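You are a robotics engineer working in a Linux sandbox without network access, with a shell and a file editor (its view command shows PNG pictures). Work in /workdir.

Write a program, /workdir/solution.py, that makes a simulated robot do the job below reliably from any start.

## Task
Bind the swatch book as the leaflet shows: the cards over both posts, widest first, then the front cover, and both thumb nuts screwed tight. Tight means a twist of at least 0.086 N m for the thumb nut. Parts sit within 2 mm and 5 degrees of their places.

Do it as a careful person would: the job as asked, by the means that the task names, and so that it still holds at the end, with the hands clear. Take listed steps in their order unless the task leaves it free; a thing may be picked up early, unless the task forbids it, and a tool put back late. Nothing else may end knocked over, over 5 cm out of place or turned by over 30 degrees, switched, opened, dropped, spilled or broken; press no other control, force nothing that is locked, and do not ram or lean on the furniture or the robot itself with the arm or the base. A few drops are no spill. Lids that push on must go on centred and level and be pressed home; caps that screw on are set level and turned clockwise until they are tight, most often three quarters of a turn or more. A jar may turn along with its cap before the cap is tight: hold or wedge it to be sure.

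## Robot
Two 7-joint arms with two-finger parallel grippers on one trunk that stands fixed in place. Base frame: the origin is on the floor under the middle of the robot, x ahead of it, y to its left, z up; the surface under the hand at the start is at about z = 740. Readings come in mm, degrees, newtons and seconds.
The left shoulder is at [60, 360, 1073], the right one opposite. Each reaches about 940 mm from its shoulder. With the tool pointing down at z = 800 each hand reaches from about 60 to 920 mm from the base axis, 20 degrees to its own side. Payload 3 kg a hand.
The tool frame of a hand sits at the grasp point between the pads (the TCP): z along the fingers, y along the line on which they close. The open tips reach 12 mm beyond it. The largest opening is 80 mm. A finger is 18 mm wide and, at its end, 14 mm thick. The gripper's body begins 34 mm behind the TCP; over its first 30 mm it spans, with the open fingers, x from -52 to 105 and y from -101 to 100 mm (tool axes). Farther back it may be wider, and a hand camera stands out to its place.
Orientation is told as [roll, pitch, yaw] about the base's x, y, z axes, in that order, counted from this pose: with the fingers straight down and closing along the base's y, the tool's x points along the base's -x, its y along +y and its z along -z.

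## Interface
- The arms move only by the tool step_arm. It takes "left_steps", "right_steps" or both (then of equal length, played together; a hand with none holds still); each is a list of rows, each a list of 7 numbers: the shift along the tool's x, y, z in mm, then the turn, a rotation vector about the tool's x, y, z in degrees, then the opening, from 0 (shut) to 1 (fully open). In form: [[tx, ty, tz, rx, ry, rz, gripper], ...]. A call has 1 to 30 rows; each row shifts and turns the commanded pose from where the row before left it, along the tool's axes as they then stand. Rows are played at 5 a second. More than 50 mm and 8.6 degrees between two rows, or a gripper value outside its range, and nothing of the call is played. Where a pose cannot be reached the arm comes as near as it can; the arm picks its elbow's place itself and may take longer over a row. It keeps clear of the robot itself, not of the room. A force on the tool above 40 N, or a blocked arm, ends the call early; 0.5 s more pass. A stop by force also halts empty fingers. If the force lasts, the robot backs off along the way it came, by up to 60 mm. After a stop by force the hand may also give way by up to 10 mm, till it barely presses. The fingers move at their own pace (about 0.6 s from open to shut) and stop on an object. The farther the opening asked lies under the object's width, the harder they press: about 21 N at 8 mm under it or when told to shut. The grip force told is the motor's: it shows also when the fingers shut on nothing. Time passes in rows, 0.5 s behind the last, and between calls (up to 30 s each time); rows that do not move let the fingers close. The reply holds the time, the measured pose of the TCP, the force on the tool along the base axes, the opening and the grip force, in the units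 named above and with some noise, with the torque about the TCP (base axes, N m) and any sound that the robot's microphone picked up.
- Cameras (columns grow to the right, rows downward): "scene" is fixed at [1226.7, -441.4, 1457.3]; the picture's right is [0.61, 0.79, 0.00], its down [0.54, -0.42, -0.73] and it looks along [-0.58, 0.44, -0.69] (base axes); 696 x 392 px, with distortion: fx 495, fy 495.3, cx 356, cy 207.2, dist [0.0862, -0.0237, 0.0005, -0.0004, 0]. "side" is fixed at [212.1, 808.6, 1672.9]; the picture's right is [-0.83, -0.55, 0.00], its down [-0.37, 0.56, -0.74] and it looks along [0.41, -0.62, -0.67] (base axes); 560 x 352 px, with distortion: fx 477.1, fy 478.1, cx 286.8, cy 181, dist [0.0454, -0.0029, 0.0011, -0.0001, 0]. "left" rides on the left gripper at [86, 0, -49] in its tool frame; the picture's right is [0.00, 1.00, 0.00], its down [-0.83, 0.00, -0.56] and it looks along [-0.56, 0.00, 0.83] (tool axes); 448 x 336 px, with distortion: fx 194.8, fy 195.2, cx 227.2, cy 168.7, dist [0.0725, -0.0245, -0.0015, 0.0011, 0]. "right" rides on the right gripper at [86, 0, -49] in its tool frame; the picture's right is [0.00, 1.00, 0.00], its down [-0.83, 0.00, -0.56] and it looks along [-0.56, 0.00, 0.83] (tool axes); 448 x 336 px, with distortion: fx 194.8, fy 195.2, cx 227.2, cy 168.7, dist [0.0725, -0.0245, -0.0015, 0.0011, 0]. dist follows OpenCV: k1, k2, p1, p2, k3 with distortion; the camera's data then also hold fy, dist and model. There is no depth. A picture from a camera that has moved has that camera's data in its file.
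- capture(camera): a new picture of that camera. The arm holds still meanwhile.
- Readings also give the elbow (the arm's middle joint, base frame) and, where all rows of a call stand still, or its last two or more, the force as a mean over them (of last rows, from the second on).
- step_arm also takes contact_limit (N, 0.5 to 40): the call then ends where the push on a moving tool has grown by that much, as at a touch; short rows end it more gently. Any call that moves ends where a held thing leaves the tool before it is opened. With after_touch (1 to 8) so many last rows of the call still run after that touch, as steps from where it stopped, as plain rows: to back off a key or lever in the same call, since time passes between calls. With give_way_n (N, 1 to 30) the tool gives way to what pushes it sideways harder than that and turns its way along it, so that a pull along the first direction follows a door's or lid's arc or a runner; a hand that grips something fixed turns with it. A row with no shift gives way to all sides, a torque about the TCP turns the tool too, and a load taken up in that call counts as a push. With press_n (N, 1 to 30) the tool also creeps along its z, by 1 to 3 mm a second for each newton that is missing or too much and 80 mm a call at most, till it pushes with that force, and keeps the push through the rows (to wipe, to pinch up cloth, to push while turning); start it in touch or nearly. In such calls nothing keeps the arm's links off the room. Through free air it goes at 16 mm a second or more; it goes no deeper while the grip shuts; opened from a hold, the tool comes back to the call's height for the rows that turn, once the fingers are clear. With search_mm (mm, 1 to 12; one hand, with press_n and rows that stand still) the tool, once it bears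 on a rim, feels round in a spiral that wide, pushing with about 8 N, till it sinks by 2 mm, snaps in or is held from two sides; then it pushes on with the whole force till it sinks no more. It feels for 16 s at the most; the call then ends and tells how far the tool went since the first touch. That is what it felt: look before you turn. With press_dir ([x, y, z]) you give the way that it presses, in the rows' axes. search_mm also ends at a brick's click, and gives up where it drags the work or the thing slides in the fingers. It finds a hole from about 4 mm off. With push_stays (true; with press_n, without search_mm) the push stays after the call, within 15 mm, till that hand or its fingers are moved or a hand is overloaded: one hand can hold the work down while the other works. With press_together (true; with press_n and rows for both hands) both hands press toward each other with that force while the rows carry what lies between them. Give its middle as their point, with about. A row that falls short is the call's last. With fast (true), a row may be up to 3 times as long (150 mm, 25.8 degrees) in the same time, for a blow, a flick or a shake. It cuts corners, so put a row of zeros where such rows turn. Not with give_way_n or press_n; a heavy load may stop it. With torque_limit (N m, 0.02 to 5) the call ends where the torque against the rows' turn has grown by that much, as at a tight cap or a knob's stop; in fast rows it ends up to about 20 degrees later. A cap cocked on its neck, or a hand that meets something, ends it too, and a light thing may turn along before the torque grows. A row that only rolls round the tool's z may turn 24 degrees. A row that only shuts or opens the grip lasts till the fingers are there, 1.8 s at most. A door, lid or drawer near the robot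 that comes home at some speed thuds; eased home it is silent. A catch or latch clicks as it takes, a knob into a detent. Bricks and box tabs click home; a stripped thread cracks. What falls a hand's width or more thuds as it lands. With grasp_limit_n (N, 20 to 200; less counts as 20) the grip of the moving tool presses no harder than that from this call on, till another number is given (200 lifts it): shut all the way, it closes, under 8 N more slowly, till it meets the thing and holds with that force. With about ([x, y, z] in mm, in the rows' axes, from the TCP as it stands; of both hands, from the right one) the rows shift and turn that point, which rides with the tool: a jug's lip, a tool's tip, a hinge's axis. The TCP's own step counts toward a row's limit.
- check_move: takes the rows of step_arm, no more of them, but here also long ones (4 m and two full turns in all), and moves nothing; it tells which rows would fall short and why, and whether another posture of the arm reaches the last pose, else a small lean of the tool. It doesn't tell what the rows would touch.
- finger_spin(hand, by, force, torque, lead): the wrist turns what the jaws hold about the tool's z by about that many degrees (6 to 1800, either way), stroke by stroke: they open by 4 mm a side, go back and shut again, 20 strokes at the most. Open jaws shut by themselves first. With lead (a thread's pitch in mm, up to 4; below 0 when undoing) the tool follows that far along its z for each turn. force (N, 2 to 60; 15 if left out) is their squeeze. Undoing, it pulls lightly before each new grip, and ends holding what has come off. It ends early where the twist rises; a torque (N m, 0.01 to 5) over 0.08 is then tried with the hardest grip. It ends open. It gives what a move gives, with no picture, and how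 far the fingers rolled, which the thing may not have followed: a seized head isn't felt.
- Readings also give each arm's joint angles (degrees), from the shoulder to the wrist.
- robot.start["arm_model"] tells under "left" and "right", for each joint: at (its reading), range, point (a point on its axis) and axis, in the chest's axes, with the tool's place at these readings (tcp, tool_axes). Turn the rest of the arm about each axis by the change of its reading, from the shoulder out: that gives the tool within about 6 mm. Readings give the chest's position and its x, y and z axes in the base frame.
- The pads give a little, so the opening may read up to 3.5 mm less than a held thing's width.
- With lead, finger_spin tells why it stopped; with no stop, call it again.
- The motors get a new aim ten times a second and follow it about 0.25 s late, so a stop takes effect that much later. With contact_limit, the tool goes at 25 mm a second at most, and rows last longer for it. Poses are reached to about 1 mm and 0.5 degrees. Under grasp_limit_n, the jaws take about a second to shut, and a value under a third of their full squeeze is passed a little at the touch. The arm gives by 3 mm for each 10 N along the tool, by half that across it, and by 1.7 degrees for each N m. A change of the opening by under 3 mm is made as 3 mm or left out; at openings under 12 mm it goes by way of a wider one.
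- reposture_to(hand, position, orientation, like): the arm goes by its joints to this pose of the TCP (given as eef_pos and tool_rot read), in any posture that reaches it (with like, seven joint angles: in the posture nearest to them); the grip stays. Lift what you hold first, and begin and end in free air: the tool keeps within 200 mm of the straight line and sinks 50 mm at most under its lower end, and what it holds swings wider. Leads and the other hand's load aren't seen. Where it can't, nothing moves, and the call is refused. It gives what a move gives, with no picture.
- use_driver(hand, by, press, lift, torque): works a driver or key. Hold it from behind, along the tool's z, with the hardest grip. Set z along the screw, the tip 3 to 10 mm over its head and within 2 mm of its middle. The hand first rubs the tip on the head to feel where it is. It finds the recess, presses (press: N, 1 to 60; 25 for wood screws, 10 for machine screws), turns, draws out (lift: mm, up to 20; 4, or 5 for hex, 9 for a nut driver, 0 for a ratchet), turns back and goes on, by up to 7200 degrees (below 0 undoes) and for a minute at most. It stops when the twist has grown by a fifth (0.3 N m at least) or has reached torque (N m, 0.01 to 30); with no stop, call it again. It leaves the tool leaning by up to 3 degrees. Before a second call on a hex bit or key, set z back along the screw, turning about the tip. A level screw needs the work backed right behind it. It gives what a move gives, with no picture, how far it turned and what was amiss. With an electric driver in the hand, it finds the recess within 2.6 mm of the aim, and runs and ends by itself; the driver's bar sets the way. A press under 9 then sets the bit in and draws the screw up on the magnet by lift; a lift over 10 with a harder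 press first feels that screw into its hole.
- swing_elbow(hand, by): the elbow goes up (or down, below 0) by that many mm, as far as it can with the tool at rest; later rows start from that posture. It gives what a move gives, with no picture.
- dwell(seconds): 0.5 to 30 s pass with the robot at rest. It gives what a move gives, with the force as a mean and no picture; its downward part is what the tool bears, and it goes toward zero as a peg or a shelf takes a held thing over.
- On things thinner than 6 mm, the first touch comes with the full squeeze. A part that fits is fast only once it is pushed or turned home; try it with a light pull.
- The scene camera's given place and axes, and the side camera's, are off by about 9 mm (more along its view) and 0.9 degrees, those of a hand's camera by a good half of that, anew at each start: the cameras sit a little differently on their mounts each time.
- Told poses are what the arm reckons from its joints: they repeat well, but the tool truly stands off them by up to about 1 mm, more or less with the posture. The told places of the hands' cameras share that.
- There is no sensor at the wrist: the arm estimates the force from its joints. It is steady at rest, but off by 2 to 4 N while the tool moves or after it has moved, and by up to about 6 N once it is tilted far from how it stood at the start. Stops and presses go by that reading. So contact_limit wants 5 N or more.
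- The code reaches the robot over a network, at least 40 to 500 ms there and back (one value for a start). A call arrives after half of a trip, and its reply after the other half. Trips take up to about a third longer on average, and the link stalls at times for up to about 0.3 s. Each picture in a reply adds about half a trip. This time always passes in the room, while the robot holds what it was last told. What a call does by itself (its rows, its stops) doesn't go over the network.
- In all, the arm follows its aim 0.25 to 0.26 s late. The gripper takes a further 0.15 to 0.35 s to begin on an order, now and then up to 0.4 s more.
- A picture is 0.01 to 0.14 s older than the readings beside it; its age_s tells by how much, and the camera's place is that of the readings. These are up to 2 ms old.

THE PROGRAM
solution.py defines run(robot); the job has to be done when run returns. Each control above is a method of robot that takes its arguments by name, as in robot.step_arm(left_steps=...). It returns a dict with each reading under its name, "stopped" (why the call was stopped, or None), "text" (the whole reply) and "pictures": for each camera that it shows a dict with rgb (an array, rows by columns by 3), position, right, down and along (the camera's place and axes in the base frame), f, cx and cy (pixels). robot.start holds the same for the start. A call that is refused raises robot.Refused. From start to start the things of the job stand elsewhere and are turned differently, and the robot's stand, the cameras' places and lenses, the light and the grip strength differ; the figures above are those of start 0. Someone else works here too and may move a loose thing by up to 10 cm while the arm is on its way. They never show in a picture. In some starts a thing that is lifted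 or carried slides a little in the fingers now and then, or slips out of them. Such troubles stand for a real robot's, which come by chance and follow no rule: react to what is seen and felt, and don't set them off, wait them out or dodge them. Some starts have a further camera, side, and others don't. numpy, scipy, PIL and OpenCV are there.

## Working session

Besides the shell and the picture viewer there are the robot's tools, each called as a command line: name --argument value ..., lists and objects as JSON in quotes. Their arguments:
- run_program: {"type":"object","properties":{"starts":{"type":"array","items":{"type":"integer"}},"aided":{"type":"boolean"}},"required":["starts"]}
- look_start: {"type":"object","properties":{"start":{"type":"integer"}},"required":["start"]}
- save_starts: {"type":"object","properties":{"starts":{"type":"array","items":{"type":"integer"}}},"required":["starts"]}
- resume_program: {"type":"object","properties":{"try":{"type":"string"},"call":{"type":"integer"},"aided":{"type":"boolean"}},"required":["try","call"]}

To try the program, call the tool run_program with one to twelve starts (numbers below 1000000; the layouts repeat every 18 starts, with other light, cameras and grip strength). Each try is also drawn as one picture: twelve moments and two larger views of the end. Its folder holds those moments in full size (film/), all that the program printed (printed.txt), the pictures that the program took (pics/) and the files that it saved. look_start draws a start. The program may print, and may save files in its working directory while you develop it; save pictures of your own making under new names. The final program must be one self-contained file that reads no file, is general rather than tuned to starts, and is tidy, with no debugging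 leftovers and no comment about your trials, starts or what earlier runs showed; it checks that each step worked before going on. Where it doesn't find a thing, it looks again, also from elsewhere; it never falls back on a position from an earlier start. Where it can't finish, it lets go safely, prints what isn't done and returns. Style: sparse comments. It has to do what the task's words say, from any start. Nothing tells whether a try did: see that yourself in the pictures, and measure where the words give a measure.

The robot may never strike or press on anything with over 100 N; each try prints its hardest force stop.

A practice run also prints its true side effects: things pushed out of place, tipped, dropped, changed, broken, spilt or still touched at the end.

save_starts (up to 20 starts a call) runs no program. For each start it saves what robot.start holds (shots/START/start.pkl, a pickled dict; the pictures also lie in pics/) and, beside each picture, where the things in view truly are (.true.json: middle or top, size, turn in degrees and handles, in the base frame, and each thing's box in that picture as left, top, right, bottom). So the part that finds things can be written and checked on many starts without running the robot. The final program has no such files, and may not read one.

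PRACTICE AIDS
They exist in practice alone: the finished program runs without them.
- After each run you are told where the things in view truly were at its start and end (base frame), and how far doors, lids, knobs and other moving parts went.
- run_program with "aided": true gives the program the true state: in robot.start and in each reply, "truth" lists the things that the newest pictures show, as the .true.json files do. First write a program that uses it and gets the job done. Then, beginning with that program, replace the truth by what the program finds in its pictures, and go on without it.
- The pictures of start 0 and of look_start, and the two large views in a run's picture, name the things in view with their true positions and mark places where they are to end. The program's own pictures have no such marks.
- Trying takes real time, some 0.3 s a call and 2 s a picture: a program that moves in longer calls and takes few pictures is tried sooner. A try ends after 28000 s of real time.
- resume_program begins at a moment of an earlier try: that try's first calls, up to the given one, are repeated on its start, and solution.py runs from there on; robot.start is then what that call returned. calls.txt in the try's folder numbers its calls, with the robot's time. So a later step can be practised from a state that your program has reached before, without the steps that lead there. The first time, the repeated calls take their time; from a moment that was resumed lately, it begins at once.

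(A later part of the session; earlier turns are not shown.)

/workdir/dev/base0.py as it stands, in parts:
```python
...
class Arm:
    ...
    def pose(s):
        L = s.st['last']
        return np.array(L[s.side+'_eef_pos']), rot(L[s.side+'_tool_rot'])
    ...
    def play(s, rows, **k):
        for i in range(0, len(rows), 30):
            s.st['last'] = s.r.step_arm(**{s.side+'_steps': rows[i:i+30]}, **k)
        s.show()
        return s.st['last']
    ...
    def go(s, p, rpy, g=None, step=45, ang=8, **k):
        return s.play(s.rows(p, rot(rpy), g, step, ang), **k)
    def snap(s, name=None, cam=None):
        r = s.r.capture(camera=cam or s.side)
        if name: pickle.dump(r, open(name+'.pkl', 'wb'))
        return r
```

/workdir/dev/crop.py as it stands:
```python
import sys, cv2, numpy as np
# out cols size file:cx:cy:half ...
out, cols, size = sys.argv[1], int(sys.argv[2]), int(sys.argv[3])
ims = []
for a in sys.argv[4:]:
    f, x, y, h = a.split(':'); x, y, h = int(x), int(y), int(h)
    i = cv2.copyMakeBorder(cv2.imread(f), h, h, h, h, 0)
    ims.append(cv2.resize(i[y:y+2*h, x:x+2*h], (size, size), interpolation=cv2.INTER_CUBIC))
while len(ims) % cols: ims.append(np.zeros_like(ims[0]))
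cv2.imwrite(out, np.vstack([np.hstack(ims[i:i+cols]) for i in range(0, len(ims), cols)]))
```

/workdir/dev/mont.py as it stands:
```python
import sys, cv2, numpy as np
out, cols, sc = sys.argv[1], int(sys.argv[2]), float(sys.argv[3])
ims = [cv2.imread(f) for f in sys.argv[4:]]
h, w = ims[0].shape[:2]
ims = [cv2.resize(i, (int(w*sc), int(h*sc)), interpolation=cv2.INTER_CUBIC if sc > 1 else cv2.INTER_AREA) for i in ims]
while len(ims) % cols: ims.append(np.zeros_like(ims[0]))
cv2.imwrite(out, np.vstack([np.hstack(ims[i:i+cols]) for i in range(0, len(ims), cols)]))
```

View /tmp/m.png

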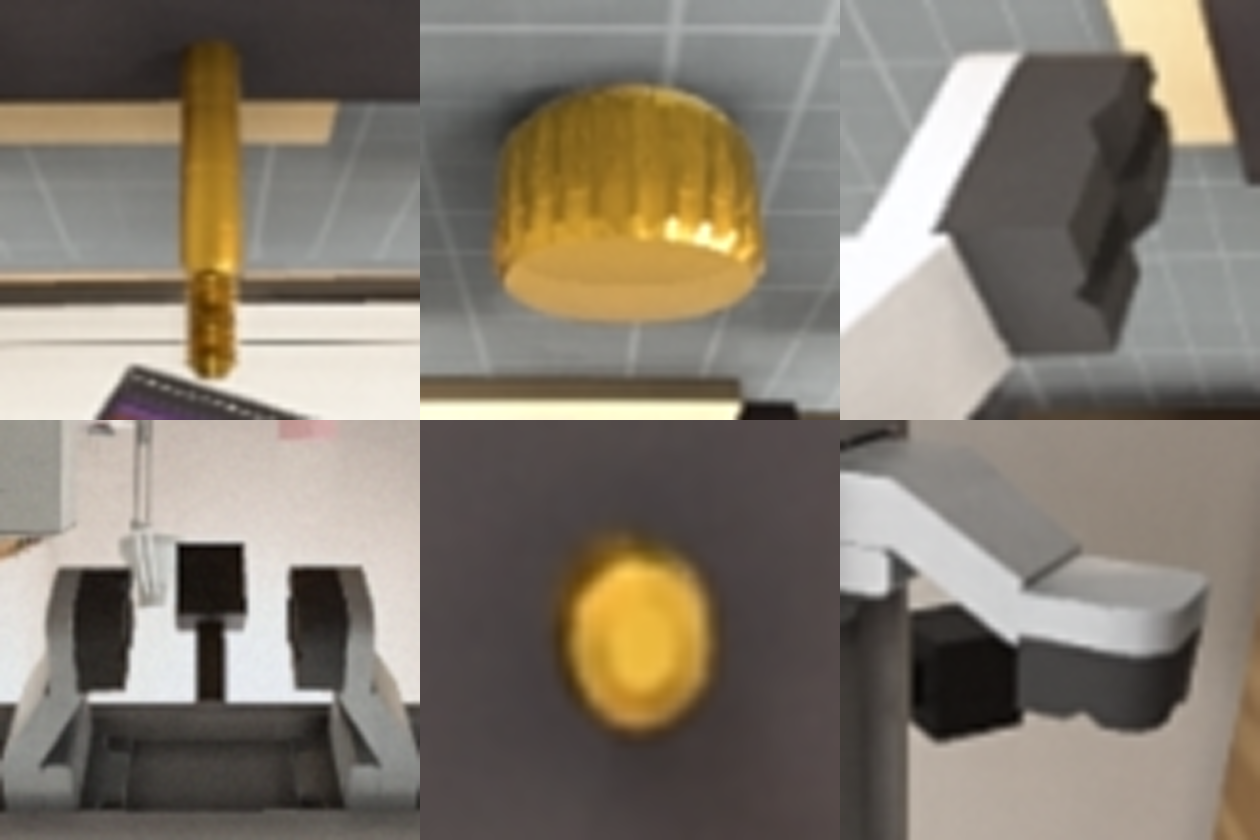

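```bash
cd /workdir; cat > dev/vis0.py <<'E'
import numpy as np, cv2, pickle
from scipy.spatial.transform import Rotation as Rot
from scipy.optimize import least_squares
from scipy import ndimage
def frame(R=np.eye(3), p=(0,0,0)):
    T=np.eye(4); T[:3,:3]=R; T[:3,3]=p; return T
def twist(v): return frame(Rot.from_rotvec(np.radians(v[3:])).as_matrix(), v[:3])
def flat(x,y,z,yaw): return twist([x,y,z,0,0,yaw])
def app(T,P): return np.asarray(P,float)@T[:3,:3].T+T[:3,3]
class View:
    def __init__(s,pic):
        s.img=pic['rgb'].astype(np.float32); s.pic=pic
        s.told=frame(Rot.from_matrix(np.c_[pic['right'],pic['down'],pic['along']]).as_matrix(),pic['position'])
        s.T=s.told
    def project(s,P,T=None):
        T=s.T if T is None else T
        X=(P-T[:3,3])@T[:3,:3]; z=np.maximum(X[...,2],1e-3); x,y=X[...,0]/z,X[...,1]/z
        k1,k2,p1,p2,k3=s.pic['dist']; r2=np.minimum(x*x+y*y,3)
        k=1+k1*r2+k2*r2*r2
        return np.stack([s.pic['f']*(x*k+2*p1*x*y+p2*(r2+2*x*x))+s.pic['cx'],s.pic['fy']*(y*k+p1*(r2+2*y*y)+2*p2*x*y)+s.pic['cy']],-1)
    def back(s,uv,z):
        p=s.pic; K=np.array([[p['f'],0,p['cx']],[0,p['fy'],p['cy']],[0,0,1]])
        n=cv2.undistortPoints(np.array(uv,float).reshape(-1,1,2),K,np.array(p['dist'])).reshape(-1,2)
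        d=np.c_[n,np.ones(len(n))]@s.T[:3,:3].T
        return s.T[:3,3]+d*((z-s.T[2,3])/d[:,2])[:,None]
    def sample(s,uv):
        uv=uv.astype(np.float32)
        return cv2.remap(s.img,uv[...,0],uv[...,1],cv2.INTER_CUBIC)
    def ortho(s,c,half,res,z):
        g=np.arange(-half,half,res)
        P=np.stack(np.broadcast_arrays(c[0]-g[:,None],c[1]-g[None,:],z),-1)
        return s.sample(s.project(P))
def edges(v,P,Tn,L):
    q=v.project(P); t=v.project(P+0.2*Tn)-q; t/=np.linalg.norm(t,axis=1)[:,None]+1e-9; n=np.c_[t[:,1],-t[:,0]]
    d=np.arange(-L-1,L+1.01,0.25)
    pr=sum(v.sample(q[:,None]+n[:,None]*d[None,:,None]+k*t[:,None]) for k in(-1,0,1))/3
    g=np.linalg.norm(ndimage.gaussian_filter1d(pr,2.5,axis=1,order=1),axis=2)*4
    i=g[:,4:-4].argmax(1)+4; a=np.arange(len(q))
    off=0.5*(g[a,i-1]-g[a,i+1])/(g[a,i-1]-2*g[a,i]+g[a,i+1]-1e-9)
    e=d[i]+0.25*np.clip(off,-1,1); Q=q+n*e[:,None]
    ok=(g[a,i]>10)&(abs(off)<1)&(q[:,0]>L+2)&(q[:,0]<445-L)&(q[:,1]>L+2)&(q[:,1]<333-L)&~((Q[:,1]>225)&(abs(Q[:,0]-232)>62))
    return Q,n,ok
E
cat > /tmp/b.py <<'E'
import sys; sys.path.insert(0,'/workdir/dev')
from vis0 import *
D=pickle.load(open('runs/003_start7/data.pkl','rb'))
V=[View(d[2]) for d in D]
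for d,v in zip(D[:10],V):
    R=Rot.from_euler('xyz',d[1]['left_tool_rot'],degrees=True).as_matrix()@np.diag([-1,1,-1.])
    M=np.linalg.inv(frame(R,d[1]['left_eef_pos']))@v.told
    print(M[:3,3].round(2),Rot.from_matrix(M[:3,:3]).as_euler('xyz',degrees=True).round(2))
# back cover corners clicked (top face)
clicks={0:{(-32,75):(127,75),(32,75):(257,76),(-32,-75):(172,255),(32,-75):(242,255)},
        1:{(-32,-75):(164,234),(32,-75):(246,235)},
        2:{(-32,75):(292,59),(32,75):(273,179)},
        3:{(-32,-75):(146,119),(32,-75):(197,202)},
        4:{(-32,75):(322,121),(32,75):(304,183),(-32,-75):(140,121),(32,-75):(155,182)},
        9:{(-32,-75):(184,73),(32,-75):(133,105),(-32,75):(249,184),(32,75):(208,202)}}
def res(x):
    o=[]
    for i,c in clicks.items():
        P=np.array([[x[6]+a,x[7]+b,749] for a,b in c]); o.append((V[i].project(P,V[i].told@twist(x[:6]))-np.array(list(c.values()))).ravel())
    return np.concatenate(o)
r=least_squares(res,[0,0,0,0,0,0,740,95]); print(r.x.round(2),r.fun.std())
x=np.r_[r.x,749,0,0,0, 32,75,]
def model(x):
    W,L=x[12:14]; P=[];T=[]
    for s in(-1,1):
        for u in np.linspace(-.95,.95,40): P.append([s*W,u*L,0]);T.append([0,1,0])
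        for u in np.linspace(-.9,.9,20): P.append([u*W,s*L,0]);T.append([1,0,0])
    return app(twist(x[6:12]),P),np.array(T,float)
ids=[0,1,2,3,4,5,9]
for L in(3,2,1.5):
    P,T=model(x); ob=[]
    for i in ids:
        V[i].T=V[i].told@twist(x[:6]); ob.append(edges(V[i],P,T,L))
    def res(x,split=False):
        P,_=model(x)
        o=[((V[i].project(P[ok],V[i].told@twist(x[:6]))-Q[ok])*n[ok]).sum(1) for i,(Q,n,ok) in zip(ids,ob)]
        return o if split else np.concatenate(o)
    r=least_squares(res,x,loss='soft_l1',f_scale=.3); x=r.x; print(x.round(2),[(len(o),o.std().round(2)) for o in res(x,True)])
for v in V: v.T=v.told@twist(x[:6])
np.save('/tmp/m7.npy',x)
ims=[V[0].ortho(x[6:8],100,0.3125,749),V[4].ortho(x[6:8],100,0.3125,749)]
for im in ims:
    for k in range(0,640,32): im[k,::4]=(255,0,0); im[::4,k]=(255,0,0)
cv2.imwrite('/tmp/m.png',np.hstack(ims)[...,::-1])
E
python3 /tmp/b.py
```

```text
[ 86.51   1.14 -49.75] [-3.417e+01  9.000e-02  9.002e+01]
[ 86.51   0.94 -49.65] [-34.18   0.1   89.95]
[ 84.89   0.31 -49.55] [-3.440e+01  4.000e-02  9.005e+01]
[ 85.39   0.3  -49.55] [-3.435e+01  5.000e-02  9.007e+01]
[ 85.    0.2 -49.1] [-3.425e+01 -3.000e-02  8.997e+01]
[ 84.99   0.5  -48.72] [-34.31   0.    90.03]
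[ 84.84   0.53 -48.95] [-3.426e+01  1.000e-02  9.003e+01]
[ 85.16   0.37 -48.28] [-3.429e+01  1.000e-02  9.005e+01]
[ 86.73   0.93 -49.41] [-3.415e+01  6.000e-02  8.998e+01]
[ 85.31  -0.7  -49.4 ] [-3.425e+01 -9.000e-02  9.005e+01]
[-4.7400e+00 -5.5000e-01 -8.6400e+00  6.0000e-01  7.4000e-01 -2.9000e-01
  7.4097e+02  9.5370e+01] 1.0154340813035785
[-3.8500e+00 -1.5000e+00 -7.0600e+00  1.8000e-01  3.8000e-01  1.6000e-01
  7.4101e+02  9.5490e+01  7.4869e+02  1.6000e-01 -1.1000e-01 -2.9000e-01
  3.2330e+01  7.5350e+01] [(111, np.float64(0.29)), (89, np.float64(0.18)), (95, np.float64(0.46)), (87, np.float64(0.72)), (120, np.float64(0.27)), (73, np.float64(0.56)), (120, np.float64(0.41))]
[-3.8000e+00 -1.4500e+00 -7.0000e+00  1.9000e-01  3.5000e-01  2.2000e-01
  7.4102e+02  9.5470e+01  7.4871e+02  1.9000e-01 -1.0000e-01 -3.1000e-01
  3.2320e+01  7.5340e+01] [(112, np.float64(0.29)), (92, np.float64(0.17)), (95, np.float64(0.46)), (95, np.float64(0.35)), (120, np.float64(0.29)), (72, np.float64(0.52)), (120, np.float64(0.27))]
[-3.8000e+00 -1.4400e+00 -7.0400e+00  1.9000e-01  3.5000e-01  2.2000e-01
  7.4101e+02  9.5470e+01  7.4872e+02  1.9000e-01 -1.0000e-01 -3.1000e-01
  3.2330e+01  7.5360e+01] [(111, np.float64(0.22)), (91, np.float64(0.17)), (96, np.float64(0.46)), (94, np.float64(0.23)), (120, np.float64(0.29)), (70, np.float64(0.37)), (120, np.float64(0.25))][ WARN:0@0.771] global loadsave.cpp:1063 imwrite_ Unsupported depth image for selected encoder is fallbacked to CV_8U.
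```

View /tmp/m.png

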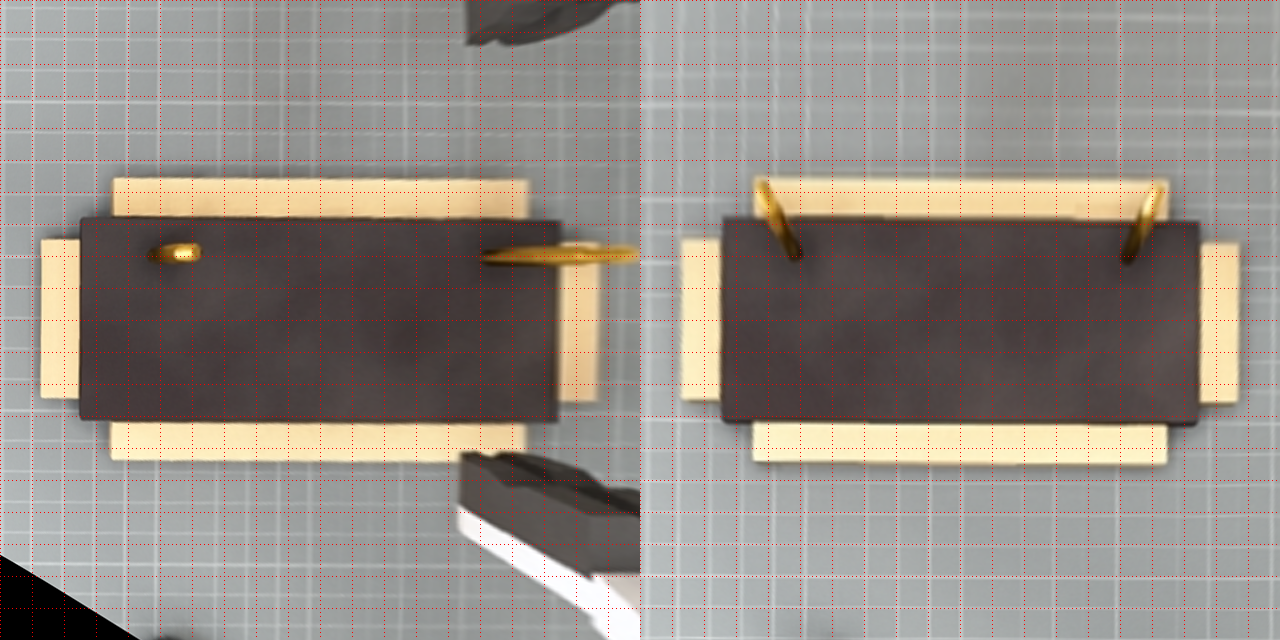

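```bash
cd /workdir; cat dev/base0.py > solution.py; cat >> solution.py <<'E'
def run(robot):
    st = {'last': robot.start}
    L, R = Arm(robot, 'left', st), Arm(robot, 'right', st)
    data = []
    def wait(a, n=1): a.play([[0]*6+[a.g]]*n)
    def shot(a):
        wait(a)
        r = a.snap(); wait(a); data.append((a.side, {k: v for k, v in st['last'].items() if k != 'pictures'}, r['pictures'][a.side], r.get('truth')))
    c = np.array([t for t in robot.start['truth'] if t['name'] == 'back cover'][0]['centre']); c[2] = 0
    R.go([550, -400, 1000], [0, 0, 0])
    for A, s in ((L, 1), (R, -1)):
        for p, o in [([0, 0, 850], [0, 0, 0]), ([0, 0, 810], [0, 0, -90*s]), ([0, -10*s, 810], [0, 20, -60*s]), ([20, 0, 810], [0, -10, 0]), ([0, 20*s, 810], [0, 30, 90*s]), ([0, 10*s, 800], [0, 10, 90*s]), ([10, 20*s, 790], [0, 25, 90*s])]:
            A.go(c+p, o); shot(A)
        print('small steps')
        for d in [(0.3,0,0),(0.3,0,0),(-0.3,0,0),(-0.3,0,0),(0,0.3,0),(0,0.3,0),(0,-0.3,0),(0,-0.3,0),(0,0,1),(0,0,-1),(0,0,-1),(0,0,-3)]:
            A.play([[*map(float, A.pose()[1].T@d), 0,0,0, A.g]])
        A.go(c+[0,20*s,850],[0,25,90*s])
        A.go([550, 400*s, 1000], [0, 0, 0])
    pickle.dump(data, open('data.pkl', 'wb'))
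E
```

```text
(no output)
```

run_program --starts '[3]' --aided true

```text
start 3: the program ran to its end; ended at 100 s after 85 calls; force stops 0; side effects: none; picture: runs/004_start3/film.png
truly, at the start (base frame, mm): purple swatch card middle [710.0, -255.0, 755.0], turned 0.0 degrees; orange swatch card middle [615.0, 245.0, 755.0], turned -90.0 degrees; green swatch card middle [805.0, 245.0, 755.0], turned -90.0 degrees; yellow swatch card middle [710.0, -345.0, 755.0], turned 0.0 degrees; red swatch card middle [710.0, -165.0, 755.0], turned 0.0 degrees; front cover middle [710.0, 245.0, 755.0], turned -90.0 degrees; thumb nut middle [625.0, 42.0, 752.0], turned -90.0 degrees; thumb nut middle [616.0, -31.0, 752.0], turned -131.0 degrees; swatch project board middle [710.0, -5.0, 747.0], turned -90.0 degrees; back cover middle [740.0, -5.0, 761.0], turned -90.0 degrees
truly, at the end (base frame, mm): purple swatch card middle [710.0, -255.0, 755.0], turned 0.0 degrees; orange swatch card middle [615.0, 245.0, 755.0], turned -90.0 degrees; green swatch card middle [805.0, 245.0, 755.0], turned -90.0 degrees; yellow swatch card middle [710.0, -345.0, 755.0], turned 0.0 degrees; red swatch card middle [710.0, -165.0, 755.0], turned 0.0 degrees; front cover middle [710.0, 245.0, 755.0], turned -90.0 degrees; thumb nut middle [625.0, 42.0, 752.0], turned -90.0 degrees; thumb nut middle [616.0, -31.0, 752.0], turned -131.0 degrees
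739.7, -25.1, 809.0] [-0.2, 30.0, -89.9] F [0.4, -1.8, -0.6] T [0.11, -0.04, 0.0] gap 80.0 0.1 None
right t 77.5 [739.7, -25.1, 809.1] [-0.1, 30.0, -89.9] F [0.3, -1.8, -0.7] T [0.11, -0.04, 0.01] gap 80.0 0.2 None
right t 78.8 [740.6, -15.7, 800.4] [-0.1, 10.1, -90.0] F [0.0, -1.4, -0.1] T [0.12, -0.1, 0.06] gap 80.0 0.1 None
right t 79.8 [740.4, -15.2, 800.6] [0.0, 10.2, -89.9] F [-1.3, -1.1, 0.0] T [0.11, -0.2, 0.0] gap 80.0 0.0 None
right t 81.1 [740.4, -15.2, 800.6] [0.0, 10.2, -89.9] F [-1.2, -1.1, 0.1] T [0.11, -0.2, 0.01] gap 80.0 0.0 None
right t 82.4 [749.6, -25.0, 789.5] [0.1, 24.7, -90.2] F [0.7, -0.1, 0.4] T [-0.06, -0.02, 0.09] gap 80.0 0.0 None
right t 83.3 [750.0, -25.2, 790.4] [0.1, 24.7, -90.2] F [0.4, 0.0, 0.8] T [-0.05, -0.04, 0.06] gap 80.0 0.1 None
right t 84.6 [750.0, -25.2, 790.3] [0.0, 24.7, -90.2] F [0.4, 0.0, 0.8] T [-0.05, -0.04, 0.06] gap 80.0 0.0 None
small steps
right t 85.6 [750.0, -25.2, 790.3] [0.0, 24.7, -90.2] F [0.5, 0.0, 0.8] T [-0.05, -0.03, 0.06] gap 80.0 0.0 None
right t 86.5 [750.5, -24.9, 790.1] [0.0, 24.7, -90.2] F [-2.5, -0.3, 0.4] T [-0.04, -0.35, -0.13] gap 80.0 0.1 None
right t 87.5 [750.5, -24.8, 790.2] [0.1, 24.7, -90.2] F [-2.5, -0.2, 0.5] T [-0.05, -0.35, -0.13] gap 80.0 0.1 None
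right t 88.4 [749.7, -25.1, 790.5] [0.1, 24.7, -90.2] F [-1.5, -1.0, -0.1] T [0.07, -0.17, -0.07] gap 80.0 0.1 None
right t 89.4 [749.8, -25.1, 790.3] [0.0, 24.7, -90.2] F [-1.4, -1.0, -0.2] T [0.07, -0.16, -0.07] gap 80.0 0.1 None
right t 90.3 [749.8, -24.2, 790.3] [0.1, 24.7, -90.2] F [0.5, -1.8, 0.2] T [0.11, 0.04, 0.04] gap 80.0 0.1 None
right t 91.3 [749.7, -24.3, 790.3] [0.0, 24.7, -90.2] F [0.5, -1.8, 0.3] T [0.11, 0.04, 0.04] gap 80.0 0.1 None
right t 92.2 [749.6, -25.1, 790.3] [0.0, 24.7, -90.2] F [-0.6, -2.6, 1.1] T [0.16, -0.06, 0.01] gap 80.0 0.0 None
right t 93.2 [749.7, -25.1, 791.4] [0.1, 24.7, -90.2] F [0.1, -2.2, -0.5] T [0.16, -0.03, 0.02] gap 80.0 0.1 None
right t 94.1 [749.6, -25.1, 790.3] [0.0, 24.7, -90.2] F [0.5, -0.9, -0.8] T [0.01, 0.07, 0.04] gap 80.0 0.0 None
right t 95.1 [749.6, -25.2, 789.2] [0.0, 24.7, -90.2] F [0.4, -0.6, 1.2] T [-0.06, 0.15, 0.08] gap 80.0 0.1 None
right t 96.0 [749.8, -25.0, 785.8] [0.0, 24.7, -90.2] F [0.7, -0.2, 0.0] T [-0.11, 0.07, 0.11] gap 80.0 0.2 None
right t 97.1 [739.5, -25.7, 849.5] [0.4, 24.9, -89.7] F [0.8, -1.8, 0.1] T [0.16, -0.02, -0.01] gap 80.0 0.0 None
right t 100.3 [548.7, -399.2, 1000.4] [0.3, 0.1, 0.1] F [0.9, -1.2, 0.2] T [0.1, 0.07, -0.11] gap 80.0 0.0 None
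```

```bash
cd /workdir; sed -n 2,34p runs/004_start3/printed.txt | cut -c1-105; cat > /tmp/b.py <<'E'
import sys; sys.path.insert(0,'/workdir/dev')
from vis0 import *
np.set_printoptions(suppress=True,linewidth=200)
DD=pickle.load(open('runs/004_start3/data.pkl','rb'))
NOM=frame(Rot.from_euler('xyz',[-34.27,0,90],degrees=True).as_matrix(),[86,0,-49])
for side in('left','right'):
  for use in('cam','tool'):
    D=[d for d in DD if d[0]==side]; V=[View(d[2]) for d in D]
    for d,v in zip(D,V):
        R=Rot.from_euler('xyz',d[1][side+'_tool_rot'],degrees=True).as_matrix()@np.diag([-1,1,-1.])
        N=frame(R,d[1][side+'_eef_pos'])@NOM
        if use=='cam': print((v.told-N)[:3,3].round(2),np.degrees(Rot.from_matrix(v.told[:3,:3]@N[:3,:3].T).as_rotvec()).round(2))
        else: v.told=N
    x=np.r_[np.zeros(6),740,-5,749,0,0,0, 32,75,]
    def model(x):
        W,L=x[12:14]; P=[];T=[]
        for s in(-1,1):
            for u in np.linspace(-.8,.8,40): P.append([s*W,u*L,0]);T.append([0,1,0])
            for u in np.linspace(-.7,.7,20): P.append([u*W,s*L,0]);T.append([1,0,0])
        return app(twist(x[6:12]),P),np.array(T,float)
    for L,ids in[(8,[0]),(8,[0]),(8,[0,1]),(8,range(7)),(8,range(7)),(5,range(7)),(3,range(7)),(2,range(7))]:
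        P,T=model(x); ob=[]
        for i in ids:
            V[i].T=V[i].told@twist(x[:6]); ob.append(edges(V[i],P,T,L))
        def res(x,split=False):
            P,_=model(x)
            o=[((V[i].project(P[ok],V[i].told@twist(x[:6]))-Q[ok])*n[ok]).sum(1) for i,(Q,n,ok) in zip(ids,ob)]
            return o if split else np.concatenate(o+[x[:3]/10,x[3:6],(x[12:]-[32.3,75.3])*(10 if L>2 else 0),(x[8:11]-[749,0,0])*(3 if L>3 else 0)])
        r=least_squares(res,x,loss='soft_l1',f_scale=.3); x=r.x
    print(side,use,x.round(2),[round(float(o.std()),2) for o in res(x,True)])
E
python3 /tmp/b.py
```

```text
left t 4.6 [740.4, -4.0, 850.0] [0.0, 0.0, 0.1] F [2.3, 0.4, -2.3] T [0.19, 0.46, -0.09] gap 80.0 0.0 Non
left t 6.2 [739.7, -5.3, 850.0] [0.0, -0.1, 0.0] F [2.1, 1.1, -2.2] T [0.02, 0.34, -0.05] gap 80.0 0.1 No
left t 7.6 [739.7, -5.2, 850.0] [0.0, 0.0, 0.0] F [1.9, 1.0, -2.2] T [0.02, 0.31, -0.06] gap 80.0 0.2 Non
left t 10.8 [740.0, -5.1, 810.0] [0.1, 0.0, -89.9] F [1.5, 0.8, 0.1] T [0.04, 0.24, 0.12] gap 80.0 0.1 No
left t 11.8 [740.0, -4.8, 810.5] [0.0, 0.1, -90.0] F [0.8, 0.4, 0.2] T [0.03, 0.23, 0.05] gap 80.0 0.1 No
left t 13.1 [740.0, -4.8, 810.4] [0.0, 0.1, -90.0] F [0.6, 0.4, 0.0] T [0.04, 0.22, 0.04] gap 80.0 0.2 No
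left t 14.9 [738.3, -9.6, 810.5] [-1.3, 11.1, -73.5] F [0.9, 0.2, -0.8] T [0.11, 0.21, -0.02] gap 80.0 0.
left t 15.9 [737.9, -9.9, 810.0] [-1.4, 11.2, -73.5] F [1.5, 0.1, -0.9] T [0.13, 0.12, -0.04] gap 80.0 0.
left t 17.2 [737.9, -9.9, 810.1] [-1.4, 11.2, -73.5] F [1.5, 0.1, -1.0] T [0.13, 0.12, -0.03] gap 80.0 0.
left t 19.9 [760.5, -3.7, 809.9] [0.0, -10.1, 0.2] F [1.4, 2.6, -0.8] T [-0.32, 0.13, -0.04] gap 80.0 0.0
left t 20.9 [760.2, -4.3, 810.0] [0.1, -10.1, -0.1] F [1.5, 2.1, -0.8] T [-0.28, 0.24, 0.03] gap 80.0 0.1
left t 22.2 [760.2, -4.3, 810.0] [0.1, -10.1, -0.1] F [1.4, 2.0, -0.9] T [-0.26, 0.22, 0.04] gap 80.0 0.0
left t 25.5 [740.2, 14.5, 810.2] [0.2, 30.0, 90.2] F [2.8, -0.3, -0.1] T [0.19, 0.43, -0.2] gap 80.0 0.0 
left t 26.5 [740.2, 14.6, 809.5] [0.3, 30.0, 90.4] F [3.2, 0.5, -0.1] T [0.09, 0.43, -0.22] gap 80.0 0.2 
left t 27.8 [740.2, 14.6, 809.5] [0.3, 30.0, 90.4] F [3.2, 0.3, -0.2] T [0.12, 0.43, -0.22] gap 80.0 0.2 
left t 29.1 [739.9, 4.8, 801.2] [-0.3, 9.8, 90.0] F [2.6, -0.1, -1.1] T [-0.02, 0.25, -0.02] gap 80.0 0.0
left t 30.1 [739.8, 4.7, 801.2] [-0.3, 9.8, 89.9] F [2.4, 0.4, -1.4] T [-0.04, 0.23, -0.01] gap 80.0 0.0 
left t 31.5 [739.8, 4.7, 801.1] [-0.3, 9.8, 89.9] F [2.4, 0.4, -1.3] T [-0.06, 0.23, -0.01] gap 80.0 0.0 
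left t 32.8 [749.9, 15.4, 789.5] [0.0, 25.4, 90.2] F [3.2, 1.5, 1.4] T [0.03, 0.44, -0.09] gap 80.0 0.0 N
left t 33.7 [749.9, 15.2, 789.5] [0.1, 25.4, 90.2] F [3.0, 1.3, 1.3] T [0.05, 0.43, -0.11] gap 80.0 0.0 N
left t 35.1 [749.9, 15.2, 789.5] [0.1, 25.4, 90.2] F [3.0, 1.3, 1.4] T [0.05, 0.43, -0.13] gap 80.0 0.0 N
small steps
left t 36.0 [749.9, 15.2, 789.5] [0.1, 25.4, 90.2] F [3.0, 1.4, 1.2] T [0.03, 0.44, -0.13] gap 80.0 0.0 N
left t 37.0 [749.9, 15.2, 789.5] [0.1, 25.4, 90.2] F [2.9, 1.3, 1.3] T [0.04, 0.42, -0.1] gap 80.0 0.0 No
left t 37.9 [749.9, 15.2, 789.5] [0.1, 25.4, 90.2] F [2.9, 1.3, 1.3] T [0.04, 0.43, -0.11] gap 80.0 0.1 N
left t 38.9 [749.9, 15.2, 789.5] [0.1, 25.4, 90.2] F [3.2, 1.4, 1.5] T [0.06, 0.45, -0.13] gap 80.0 0.0 N
left t 39.8 [749.9, 15.3, 789.5] [0.1, 25.4, 90.2] F [3.0, 1.3, 1.4] T [0.06, 0.45, -0.11] gap 80.0 0.0 N
left t 40.8 [749.9, 15.2, 789.5] [0.1, 25.4, 90.2] F [3.1, 1.2, 1.3] T [0.06, 0.43, -0.12] gap 80.0 0.1 N
left t 41.7 [749.9, 15.2, 789.5] [0.1, 25.4, 90.2] F [3.1, 1.4, 1.3] T [0.05, 0.44, -0.12] gap 80.0 0.1 N
left t 42.6 [749.9, 15.2, 789.5] [0.1, 25.4, 90.2] F [3.1, 1.2, 1.2] T [0.06, 0.44, -0.12] gap 80.0 0.1 N
left t 43.6 [750.1, 15.4, 790.2] [0.1, 25.4, 90.2] F [2.8, 0.8, -0.1] T [0.04, 0.36, -0.19] gap 80.0 0.1 
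left t 44.5 [750.0, 15.0, 789.3] [0.1, 25.4, 90.2] F [2.5, 0.9, 0.0] T [0.14, 0.24, -0.13] gap 80.0 0.0 N
left t 45.5 [750.0, 15.2, 788.2] [0.1, 25.4, 90.2] F [2.4, 0.5, 0.5] T [0.07, 0.3, -0.07] gap 80.0 0.0 No
[ 0.3 -1.1  0.5] [ 0.05 -0.    0.05]
[ 0.4  -0.91  0.35] [ 0.06 -0.05 -0.01]
[ 0.41 -0.91  0.14] [ 0.06 -0.03 -0.03]
[ 0.46 -1.08  0.54] [0.   0.08 0.06]
[ 0.59 -0.82  0.37] [-0.02  0.02 -0.  ]
[ 0.39 -1.    0.48] [-0.09 -0.02  0.02]
[ 0.52 -1.13  0.15] [-0.02 -0.05  0.04]
left cam [ -2.45   0.41  -4.48   0.13   0.33   0.31 740.93  -5.34 749.85   0.16   0.08   0.17  32.51  75.55] [0.21, 0.17, 0.17, 0.35, 0.21, 0.2, 0.23]
left tool [ -2.61   0.82  -3.94   0.22   0.39   0.28 740.44  -4.34 750.04   0.12   0.14   0.2   32.28  74.97] [0.2, 0.17, 0.17, 0.35, 0.2, 0.17, 0.25]
[0.5 0.2 0. ] [0.04 0.03 0.02]
[ 0.3   0.53 -0.1 ] [-0.04  0.03  0.02]
[ 0.5   0.47 -0.09] [-0.    0.04  0.03]
[ 0.64  0.16 -0.28] [ 0.04  0.1  -0.01]
[0.   0.12 0.06] [0.13 0.04 0.07]
[ 0.23  0.64 -0.25] [ 0.09 -0.   -0.01]
[-0.    0.44 -0.05] [ 0.1  -0.05 -0.01]
right cam [ -2.07   4.26  -5.53   0.04   0.41  -0.12 740.36  -4.23 748.85   0.07   0.2    0.07  32.67  75.93] [0.22, 0.18, 0.09, 0.23, 0.24, 0.24, 0.16]
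right tool [ -1.83   4.    -4.52  -0.07   0.27  -0.18 740.09  -4.84 749.14   0.06  -0.13   0.08  32.42  75.35] [0.25, 0.21, 0.12, 0.22, 0.22, 0.19, 0.15]
```

```bash
cd /workdir
cat > dev/p_core.py <<'E'
"""Binds a swatch book: cards over two posts, widest first, then the front cover and two thumb nuts."""
import itertools

import cv2
import numpy as np
from scipy import ndimage
from scipy.optimize import least_squares
from scipy.spatial.transform import Rotation

UP = np.array([0.0, 0.0, 1.0])
DOWNWARD = np.diag([-1.0, 1.0, -1.0, 1.0])


class Trouble(Exception):
    """A step that could not be done."""


# ---------------------------------------------------------------- geometry

def frame(axes, origin):
    pose = np.eye(4)
    pose[:3, :3], pose[:3, 3] = axes, origin
    return pose


def shift(x=0.0, y=0.0, z=0.0):
    return frame(np.eye(3), (x, y, z))


def turn(x=0.0, y=0.0, z=0.0):
    return frame(cv2.Rodrigues(np.radians([x, y, z]).astype(float))[0], (0, 0, 0))


def nudge(six):
    return shift(*six[:3]) @ turn(*six[3:])


def inverse(pose):
    return frame(pose[:3, :3].T, -pose[:3, :3].T @ pose[:3, 3])


def apply(pose, points):
    return np.asarray(points, float) @ pose[:3, :3].T + pose[:3, 3]


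def turn_of(pose):
    return np.degrees(Rotation.from_matrix(pose[:3, :3]).as_rotvec())


def heading(pose):
    return np.degrees(np.arctan2(pose[1, 0], pose[0, 0]))


def tilt(pose):
    return np.degrees(np.arccos(np.clip(pose[2, 2], -1, 1)))


def wrap(angle):
    return (angle + 180) % 360 - 180


def norm(vector):
    return float(np.linalg.norm(vector))


def unit(vector):
    return vector / (np.linalg.norm(vector, axis=-1, keepdims=True) + 1e-12)


# ---------------------------------------------------------------- arms

class Arm:
    """One arm. `aim` follows the commanded pose, `pose` is the measured one."""

    def __init__(self, robot, side):
        self.robot, self.side = robot, side
        self.sign = 1 if side == "left" else -1
        model = robot.start["arm_model"][side]
        joints = np.array(model["point"])
        self.shoulder = joints[0] + robot.start["chest position"]
        self.upper, self.fore = norm(joints[3] - joints[0]), norm(joints[4] - joints[3])
        self.crook = np.arccos(abs(unit(joints[4] - joints[3]) @ model["axis"][4]))
        hand = np.array(model["tcp"]) - joints[4]
        self.hand_length = abs(hand @ model["tool_axes"][2])
        self.hand_offset = np.sqrt(hand @ hand - self.hand_length ** 2)
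        self.roll_range = model["range"][6]
        self.read(robot.start)
        self.aim = self.pose
        self.opening = min(80.0, self.gap)

    def read(self, reply):
        axes = Rotation.from_euler("xyz", reply[self.side + "_tool_rot"], degrees=True).as_matrix()
        self.pose = frame(axes, reply[self.side + "_eef_pos"]) @ DOWNWARD
        self.force = np.array(reply[self.side + "_contact_force"])
        self.torque = np.array(reply[self.side + "_ft_torque"])
        self.gap = reply[self.side + "_finger_gap"]
        self.reply = reply

    def posture(self, pose):
        """With the elbow up: the reach to spare (mm), the wrist's bend and its roll (degrees)."""
        along = pose[:3, 2]
        flange = pose[:3, 3] - self.hand_length * along - self.shoulder
        forearm = unit(flange)
        for _ in range(3):
            out = unit(forearm - along * (forearm @ along))
            wrist = flange - self.hand_offset * out
            span = norm(wrist)
            line = wrist / span
            cosine = (span ** 2 + self.fore ** 2 - self.upper ** 2) / (2 * span * self.fore)
            dip = np.arccos(np.clip(cosine, -1, 1)) + self.crook
            forearm = np.cos(dip) * line - np.sin(dip) * unit(UP - line * line[2])
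        roll = self.sign * np.degrees(np.arctan2(out @ pose[:3, 1], -out @ pose[:3, 0]))
        middle = np.mean(self.roll_range)
        return self.upper + self.fore - span, np.degrees(np.arccos(forearm @ along)), middle + wrap(roll - middle)

    def margin(self, pose):
        spare, bend, roll = self.posture(pose)
        return min(spare, bend - 10, roll - self.roll_range[0], self.roll_range[1] - roll)

    def rows(self, start, end, step, swing):
        spin = turn_of(inverse(start) @ end)
        way = end[:3, 3] - start[:3, 3]
        count = max(1, int(np.ceil(max(norm(way) / step, norm(spin) / swing))))
        return [[*((start @ turn(*spin * i / count))[:3, :3].T @ way / count), *spin / count] for i in range(count)]

    def move(self, *poses, opening=None, step=45.0, swing=8.0, rest=2, **options):
        """Goes through the poses; returns why it stopped early, or None."""
        if opening is not None:
            self.opening = float(np.clip(opening, 0, 80))
        path = [self.aim, *poses]
        rows = [row for a, b in zip(path, poses) for row in self.rows(a, b, step, swing)] + [[0] * 6] * rest
        rows = [[*map(float, row), self.opening / 80] for row in rows]
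        for i in range(0, len(rows), 30):
            self.read(self.robot.step_arm(**{self.side + "_steps": rows[i:i + 30]}, **options))
            stop = self.reply["stopped"] or ("out of reach" if "out of reach" in self.reply["text"] else None)
            log_move(self, path[-1], options)  #DEV
            if stop:
                self.aim = self.pose
                return stop
        self.aim = path[-1]
        return None

E
cat > dev/p_dev.py <<'E'
import pickle, time
np.set_printoptions(suppress=True, linewidth=200, precision=2)
KNOWN = ('t:', 'left_', 'right_', 'chest', 'left joints allow', 'right joints allow', 'truth')
def log_move(a, goal, options):
    L = a.reply; h = a.side
    extra = [l for l in L['text'].split('\n') if not l.startswith(KNOWN)]
    print(' ', h[0], L['t'], L[h+'_eef_pos'], L[h+'_tool_rot'], 'e', (a.pose-goal)[:3, 3].round(1), 'F', L[h+'_contact_force'], 'T', L[h+'_ft_torque'], 'g', L[h+'_finger_gap'], L[h+'_grasp_force'], *extra)
E
cat dev/p_core.py dev/p_dev.py > solution.py; cat >> solution.py <<'E'
def hold(lean, off, depth):
    # tool in card frame (x along the card, y towards the spine)
    return shift(off, 0, depth) @ turn(y=lean) @ DOWNWARD @ shift(z=-3)
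def run(robot):
    L, R = Arm(robot, 'left'), Arm(robot, 'right')
    T = {t['name']: t for t in robot.start['truth']}
    def truth(a, name):
        r = robot.capture(camera=a.side)
        print([(t['name'], t['centre'], t['yaw'], t['tilt'], t['foot_top_z']) for t in r['truth'] if t['name'] in (name, 'back cover')])
    park = lambda a: a.move(shift(z=60) @ a.aim, shift(500, 400*a.sign, 950) @ DOWNWARD)
    park(R)
    for lean in (0, 12, 25, 35):
        P = shift(660, 130, 768) @ turn(z=60) @ turn(y=lean) @ DOWNWARD
        L.move(shift(z=40) @ P, P, opening=40); print(L.posture(L.pose), L.reply['left_joint angles'])
        for z in (762, 760, 758, 756, 754):
            L.move(shift(z=z-768) @ P)
        L.move(shift(z=40) @ P)
    park(L)
    bc = T['back cover']['centre']
    for name, a, lean, off in [('purple swatch card', R, 20, 0), ('orange swatch card', L, 25, 20), ('green swatch card', L, 25, 20), ('yellow swatch card', R, 20, 0), ('red swatch card', R, 20, 0), ('front cover', L, 25, 20)]:
        print('==', name)
        t = T[name]; w = t['size'][1]
        H = turn(z=180 if a is L else 0) @ hold(lean, off, 5)
        P = shift(*t['centre'][:2], 755.5) @ turn(z=t['yaw']) @ H
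        Q = shift(bc[0]+32-w/2, bc[1], 0) @ turn(z=-90) @ H
        a.move(shift(z=50) @ P, opening=w+18); a.move(P, step=15)
        a.move(opening=w-4, rest=4); a.move(opening=w-8, rest=4)
        a.move(shift(z=45) @ P, step=15); truth(a, name)
        a.move(shift(z=800) @ Q); a.move(shift(z=781) @ Q, step=8); print(a.posture(a.pose), a.reply[a.side+'_joint angles']); truth(a, name)
        k = round((58-w)/5); zf = 750.5+3*k+5.5
        a.move(shift(z=773) @ Q, step=2, contact_limit=6); truth(a, name)
        a.move(shift(z=zf) @ Q, step=2, contact_limit=6)
        a.move(opening=w+10, rest=4); a.move(shift(z=800) @ Q); truth(a, name)
        park(a)
E
```

```text
(no output)
```

run_program --starts '[3]' --aided true

```text
start 3: the program ran to its end; ended at 215 s after 126 calls; force stops 0; side effects: none; picture: runs/005_start3/film.png
truly, at the start (base frame, mm): purple swatch card middle [710.0, -255.0, 755.0], turned 0.0 degrees; orange swatch card middle [615.0, 245.0, 755.0], turned -90.0 degrees; green swatch card middle [805.0, 245.0, 755.0], turned -90.0 degrees; yellow swatch card middle [710.0, -345.0, 755.0], turned 0.0 degrees; red swatch card middle [710.0, -165.0, 755.0], turned 0.0 degrees; front cover middle [710.0, 245.0, 755.0], turned -90.0 degrees; thumb nut middle [625.0, 42.0, 752.0], turned -90.0 degrees; thumb nut middle [616.0, -31.0, 752.0], turned -131.0 degrees; swatch project board middle [710.0, -5.0, 747.0], turned -90.0 degrees; back cover middle [740.0, -5.0, 761.0], turned -90.0 degrees
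truly, at the end (base frame, mm): purple swatch card middle [743.0, -6.0, 751.0], turned -90.0 degrees; orange swatch card middle [745.0, -4.0, 754.0], turned -90.0 degrees; green swatch card middle [748.0, -4.0, 757.0], turned -90.0 degrees; yellow swatch card middle [750.0, -5.0, 760.0], turned -90.0 degrees; red swatch card middle [754.0, -6.0, 763.0], turned -90.0 degrees; front cover middle [756.0, -6.0, 766.0], turned -90.0 degrees; thumb nut middle [625.0, 42.0, 752.0], turned -90.0 degrees; thumb nut middle [616.0, -31.0, 752.0], turned -131.0 degrees
 47.8 0.0
  r 182.7 [752.6, -6.1, 807.5] [0.1, 19.8, -90.3] e [-0.4 -0.1 -0.3] F [0.1, 0.1, -1.0] T [-0.05, -0.01, -0.07] g 48.2 0.0
[('red swatch card', [753.0, -6.0, 763.0], -90.0, 0, [762.0, 765.0]), ('back cover', [740.0, -5.0, 761.0], -90.0, 0, [746.0, 776.0])]
  r 187.0 [498.2, -398.1, 951.1] [-0.1, -0.2, -0.3] e [-1.8  1.9  1.1] F [-0.4, -0.1, -0.2] T [-0.02, -0.15, -0.2] g 48.2 0.1
== front cover
  l 190.6 [709.7, 266.5, 811.5] [0.4, 25.1, 90.4] e [-0.3  0.2 -1.7] F [3.8, 2.4, 0.0] T [0.0, 0.42, -0.25] g 50.1 0.1
  l 192.6 [708.6, 266.6, 761.8] [0.4, 25.1, 90.4] e [-1.4  0.3 -1.4] F [1.6, -0.5, -1.1] T [0.24, 0.28, -0.03] g 50.1 0.1
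  l 194.7 [708.6, 266.6, 761.9] [0.4, 25.1, 90.4] e [-1.4  0.3 -1.3] F [1.6, -0.4, -1.1] T [0.23, 0.29, -0.03] g 31.5 20.3
  l 196.3 [708.6, 266.6, 761.9] [0.4, 25.1, 90.4] e [-1.4  0.3 -1.3] F [1.4, -0.5, -1.0] T [0.24, 0.26, -0.01] g 31.4 32.8
  l 198.0 [708.9, 266.9, 807.3] [0.4, 25.1, 90.4] e [-1.1  0.6 -0.9] F [2.3, 2.3, -0.5] T [-0.04, 0.55, -0.2] g 31.4 33.5
[('front cover', [709.0, 245.0, 801.0], -89.0, 3, [799.0, 804.0]), ('back cover', [740.0, -5.0, 761.0], -90.0, 0, [746.0, 776.0])]
  l 200.8 [756.1, 16.8, 806.0] [0.4, 25.1, 90.4] e [ 0.1  0.5 -1.7] F [2.0, -0.3, -0.1] T [0.31, 0.3, -0.04] g 31.4 32.9
  l 202.5 [755.6, 16.9, 787.2] [0.4, 25.1, 90.4] e [-0.4  0.6 -1.5] F [1.7, 2.1, -1.4] T [-0.19, 0.34, -0.19] g 31.4 33.4
(52.19116586444284, np.float64(44.767681726511746), np.float64(-90.39577553714469)) [20.4, 59.6, 3.6, 71.2, 30.0, 43.7, 91.3]
[('front cover', [755.0, -5.0, 781.0], -89.0, 3, [779.0, 784.0]), ('back cover', [740.0, -5.0, 761.0], -90.0, 0, [746.0, 776.0])]
  l 204.9 [755.7, 16.7, 780.4] [0.4, 25.1, 90.4] e [-0.3  0.4 -0.3] F [3.3, 1.4, -0.9] T [0.04, 0.53, -0.1] g 31.4 33.4
[('front cover', [756.0, -5.0, 774.0], -89.0, 3, [772.0, 777.0]), ('back cover', [740.0, -5.0, 761.0], -90.0, 0, [746.0, 776.0])]
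  l 206.6 [756.0, 16.8, 779.1] [0.3, 25.1, 90.4] e [0.  0.5 0.4] F [3.7, 1.7, 1.5] T [-0.13, 0.54, -0.24] g 31.4 33.2
  l 208.7 [755.5, 17.1, 777.7] [0.3, 25.1, 90.4] e [-0.5  0.8 -1. ] F [3.0, 1.1, -0.5] T [0.09, 0.43, -0.26] g 42.2 0.1
  l 210.1 [755.9, 17.2, 806.6] [0.3, 25.1, 90.3] e [-0.1  0.9 -1.1] F [3.4, 0.8, 0.3] T [0.23, 0.3, -0.28] g 42.2 0.1
[('front cover', [756.0, -6.0, 766.0], -90.0, 0, [765.0, 768.0]), ('back cover', [740.0, -5.0, 761.0], -90.0, 0, [746.0, 776.0])]
  l 214.4 [498.9, 400.5, 949.7] [0.0, 0.1, 0.0] e [-1.1  0.5 -0.3] F [1.9, 0.7, 0.5] T [0.07, 0.28, 0.01] g 42.2 0.1
```

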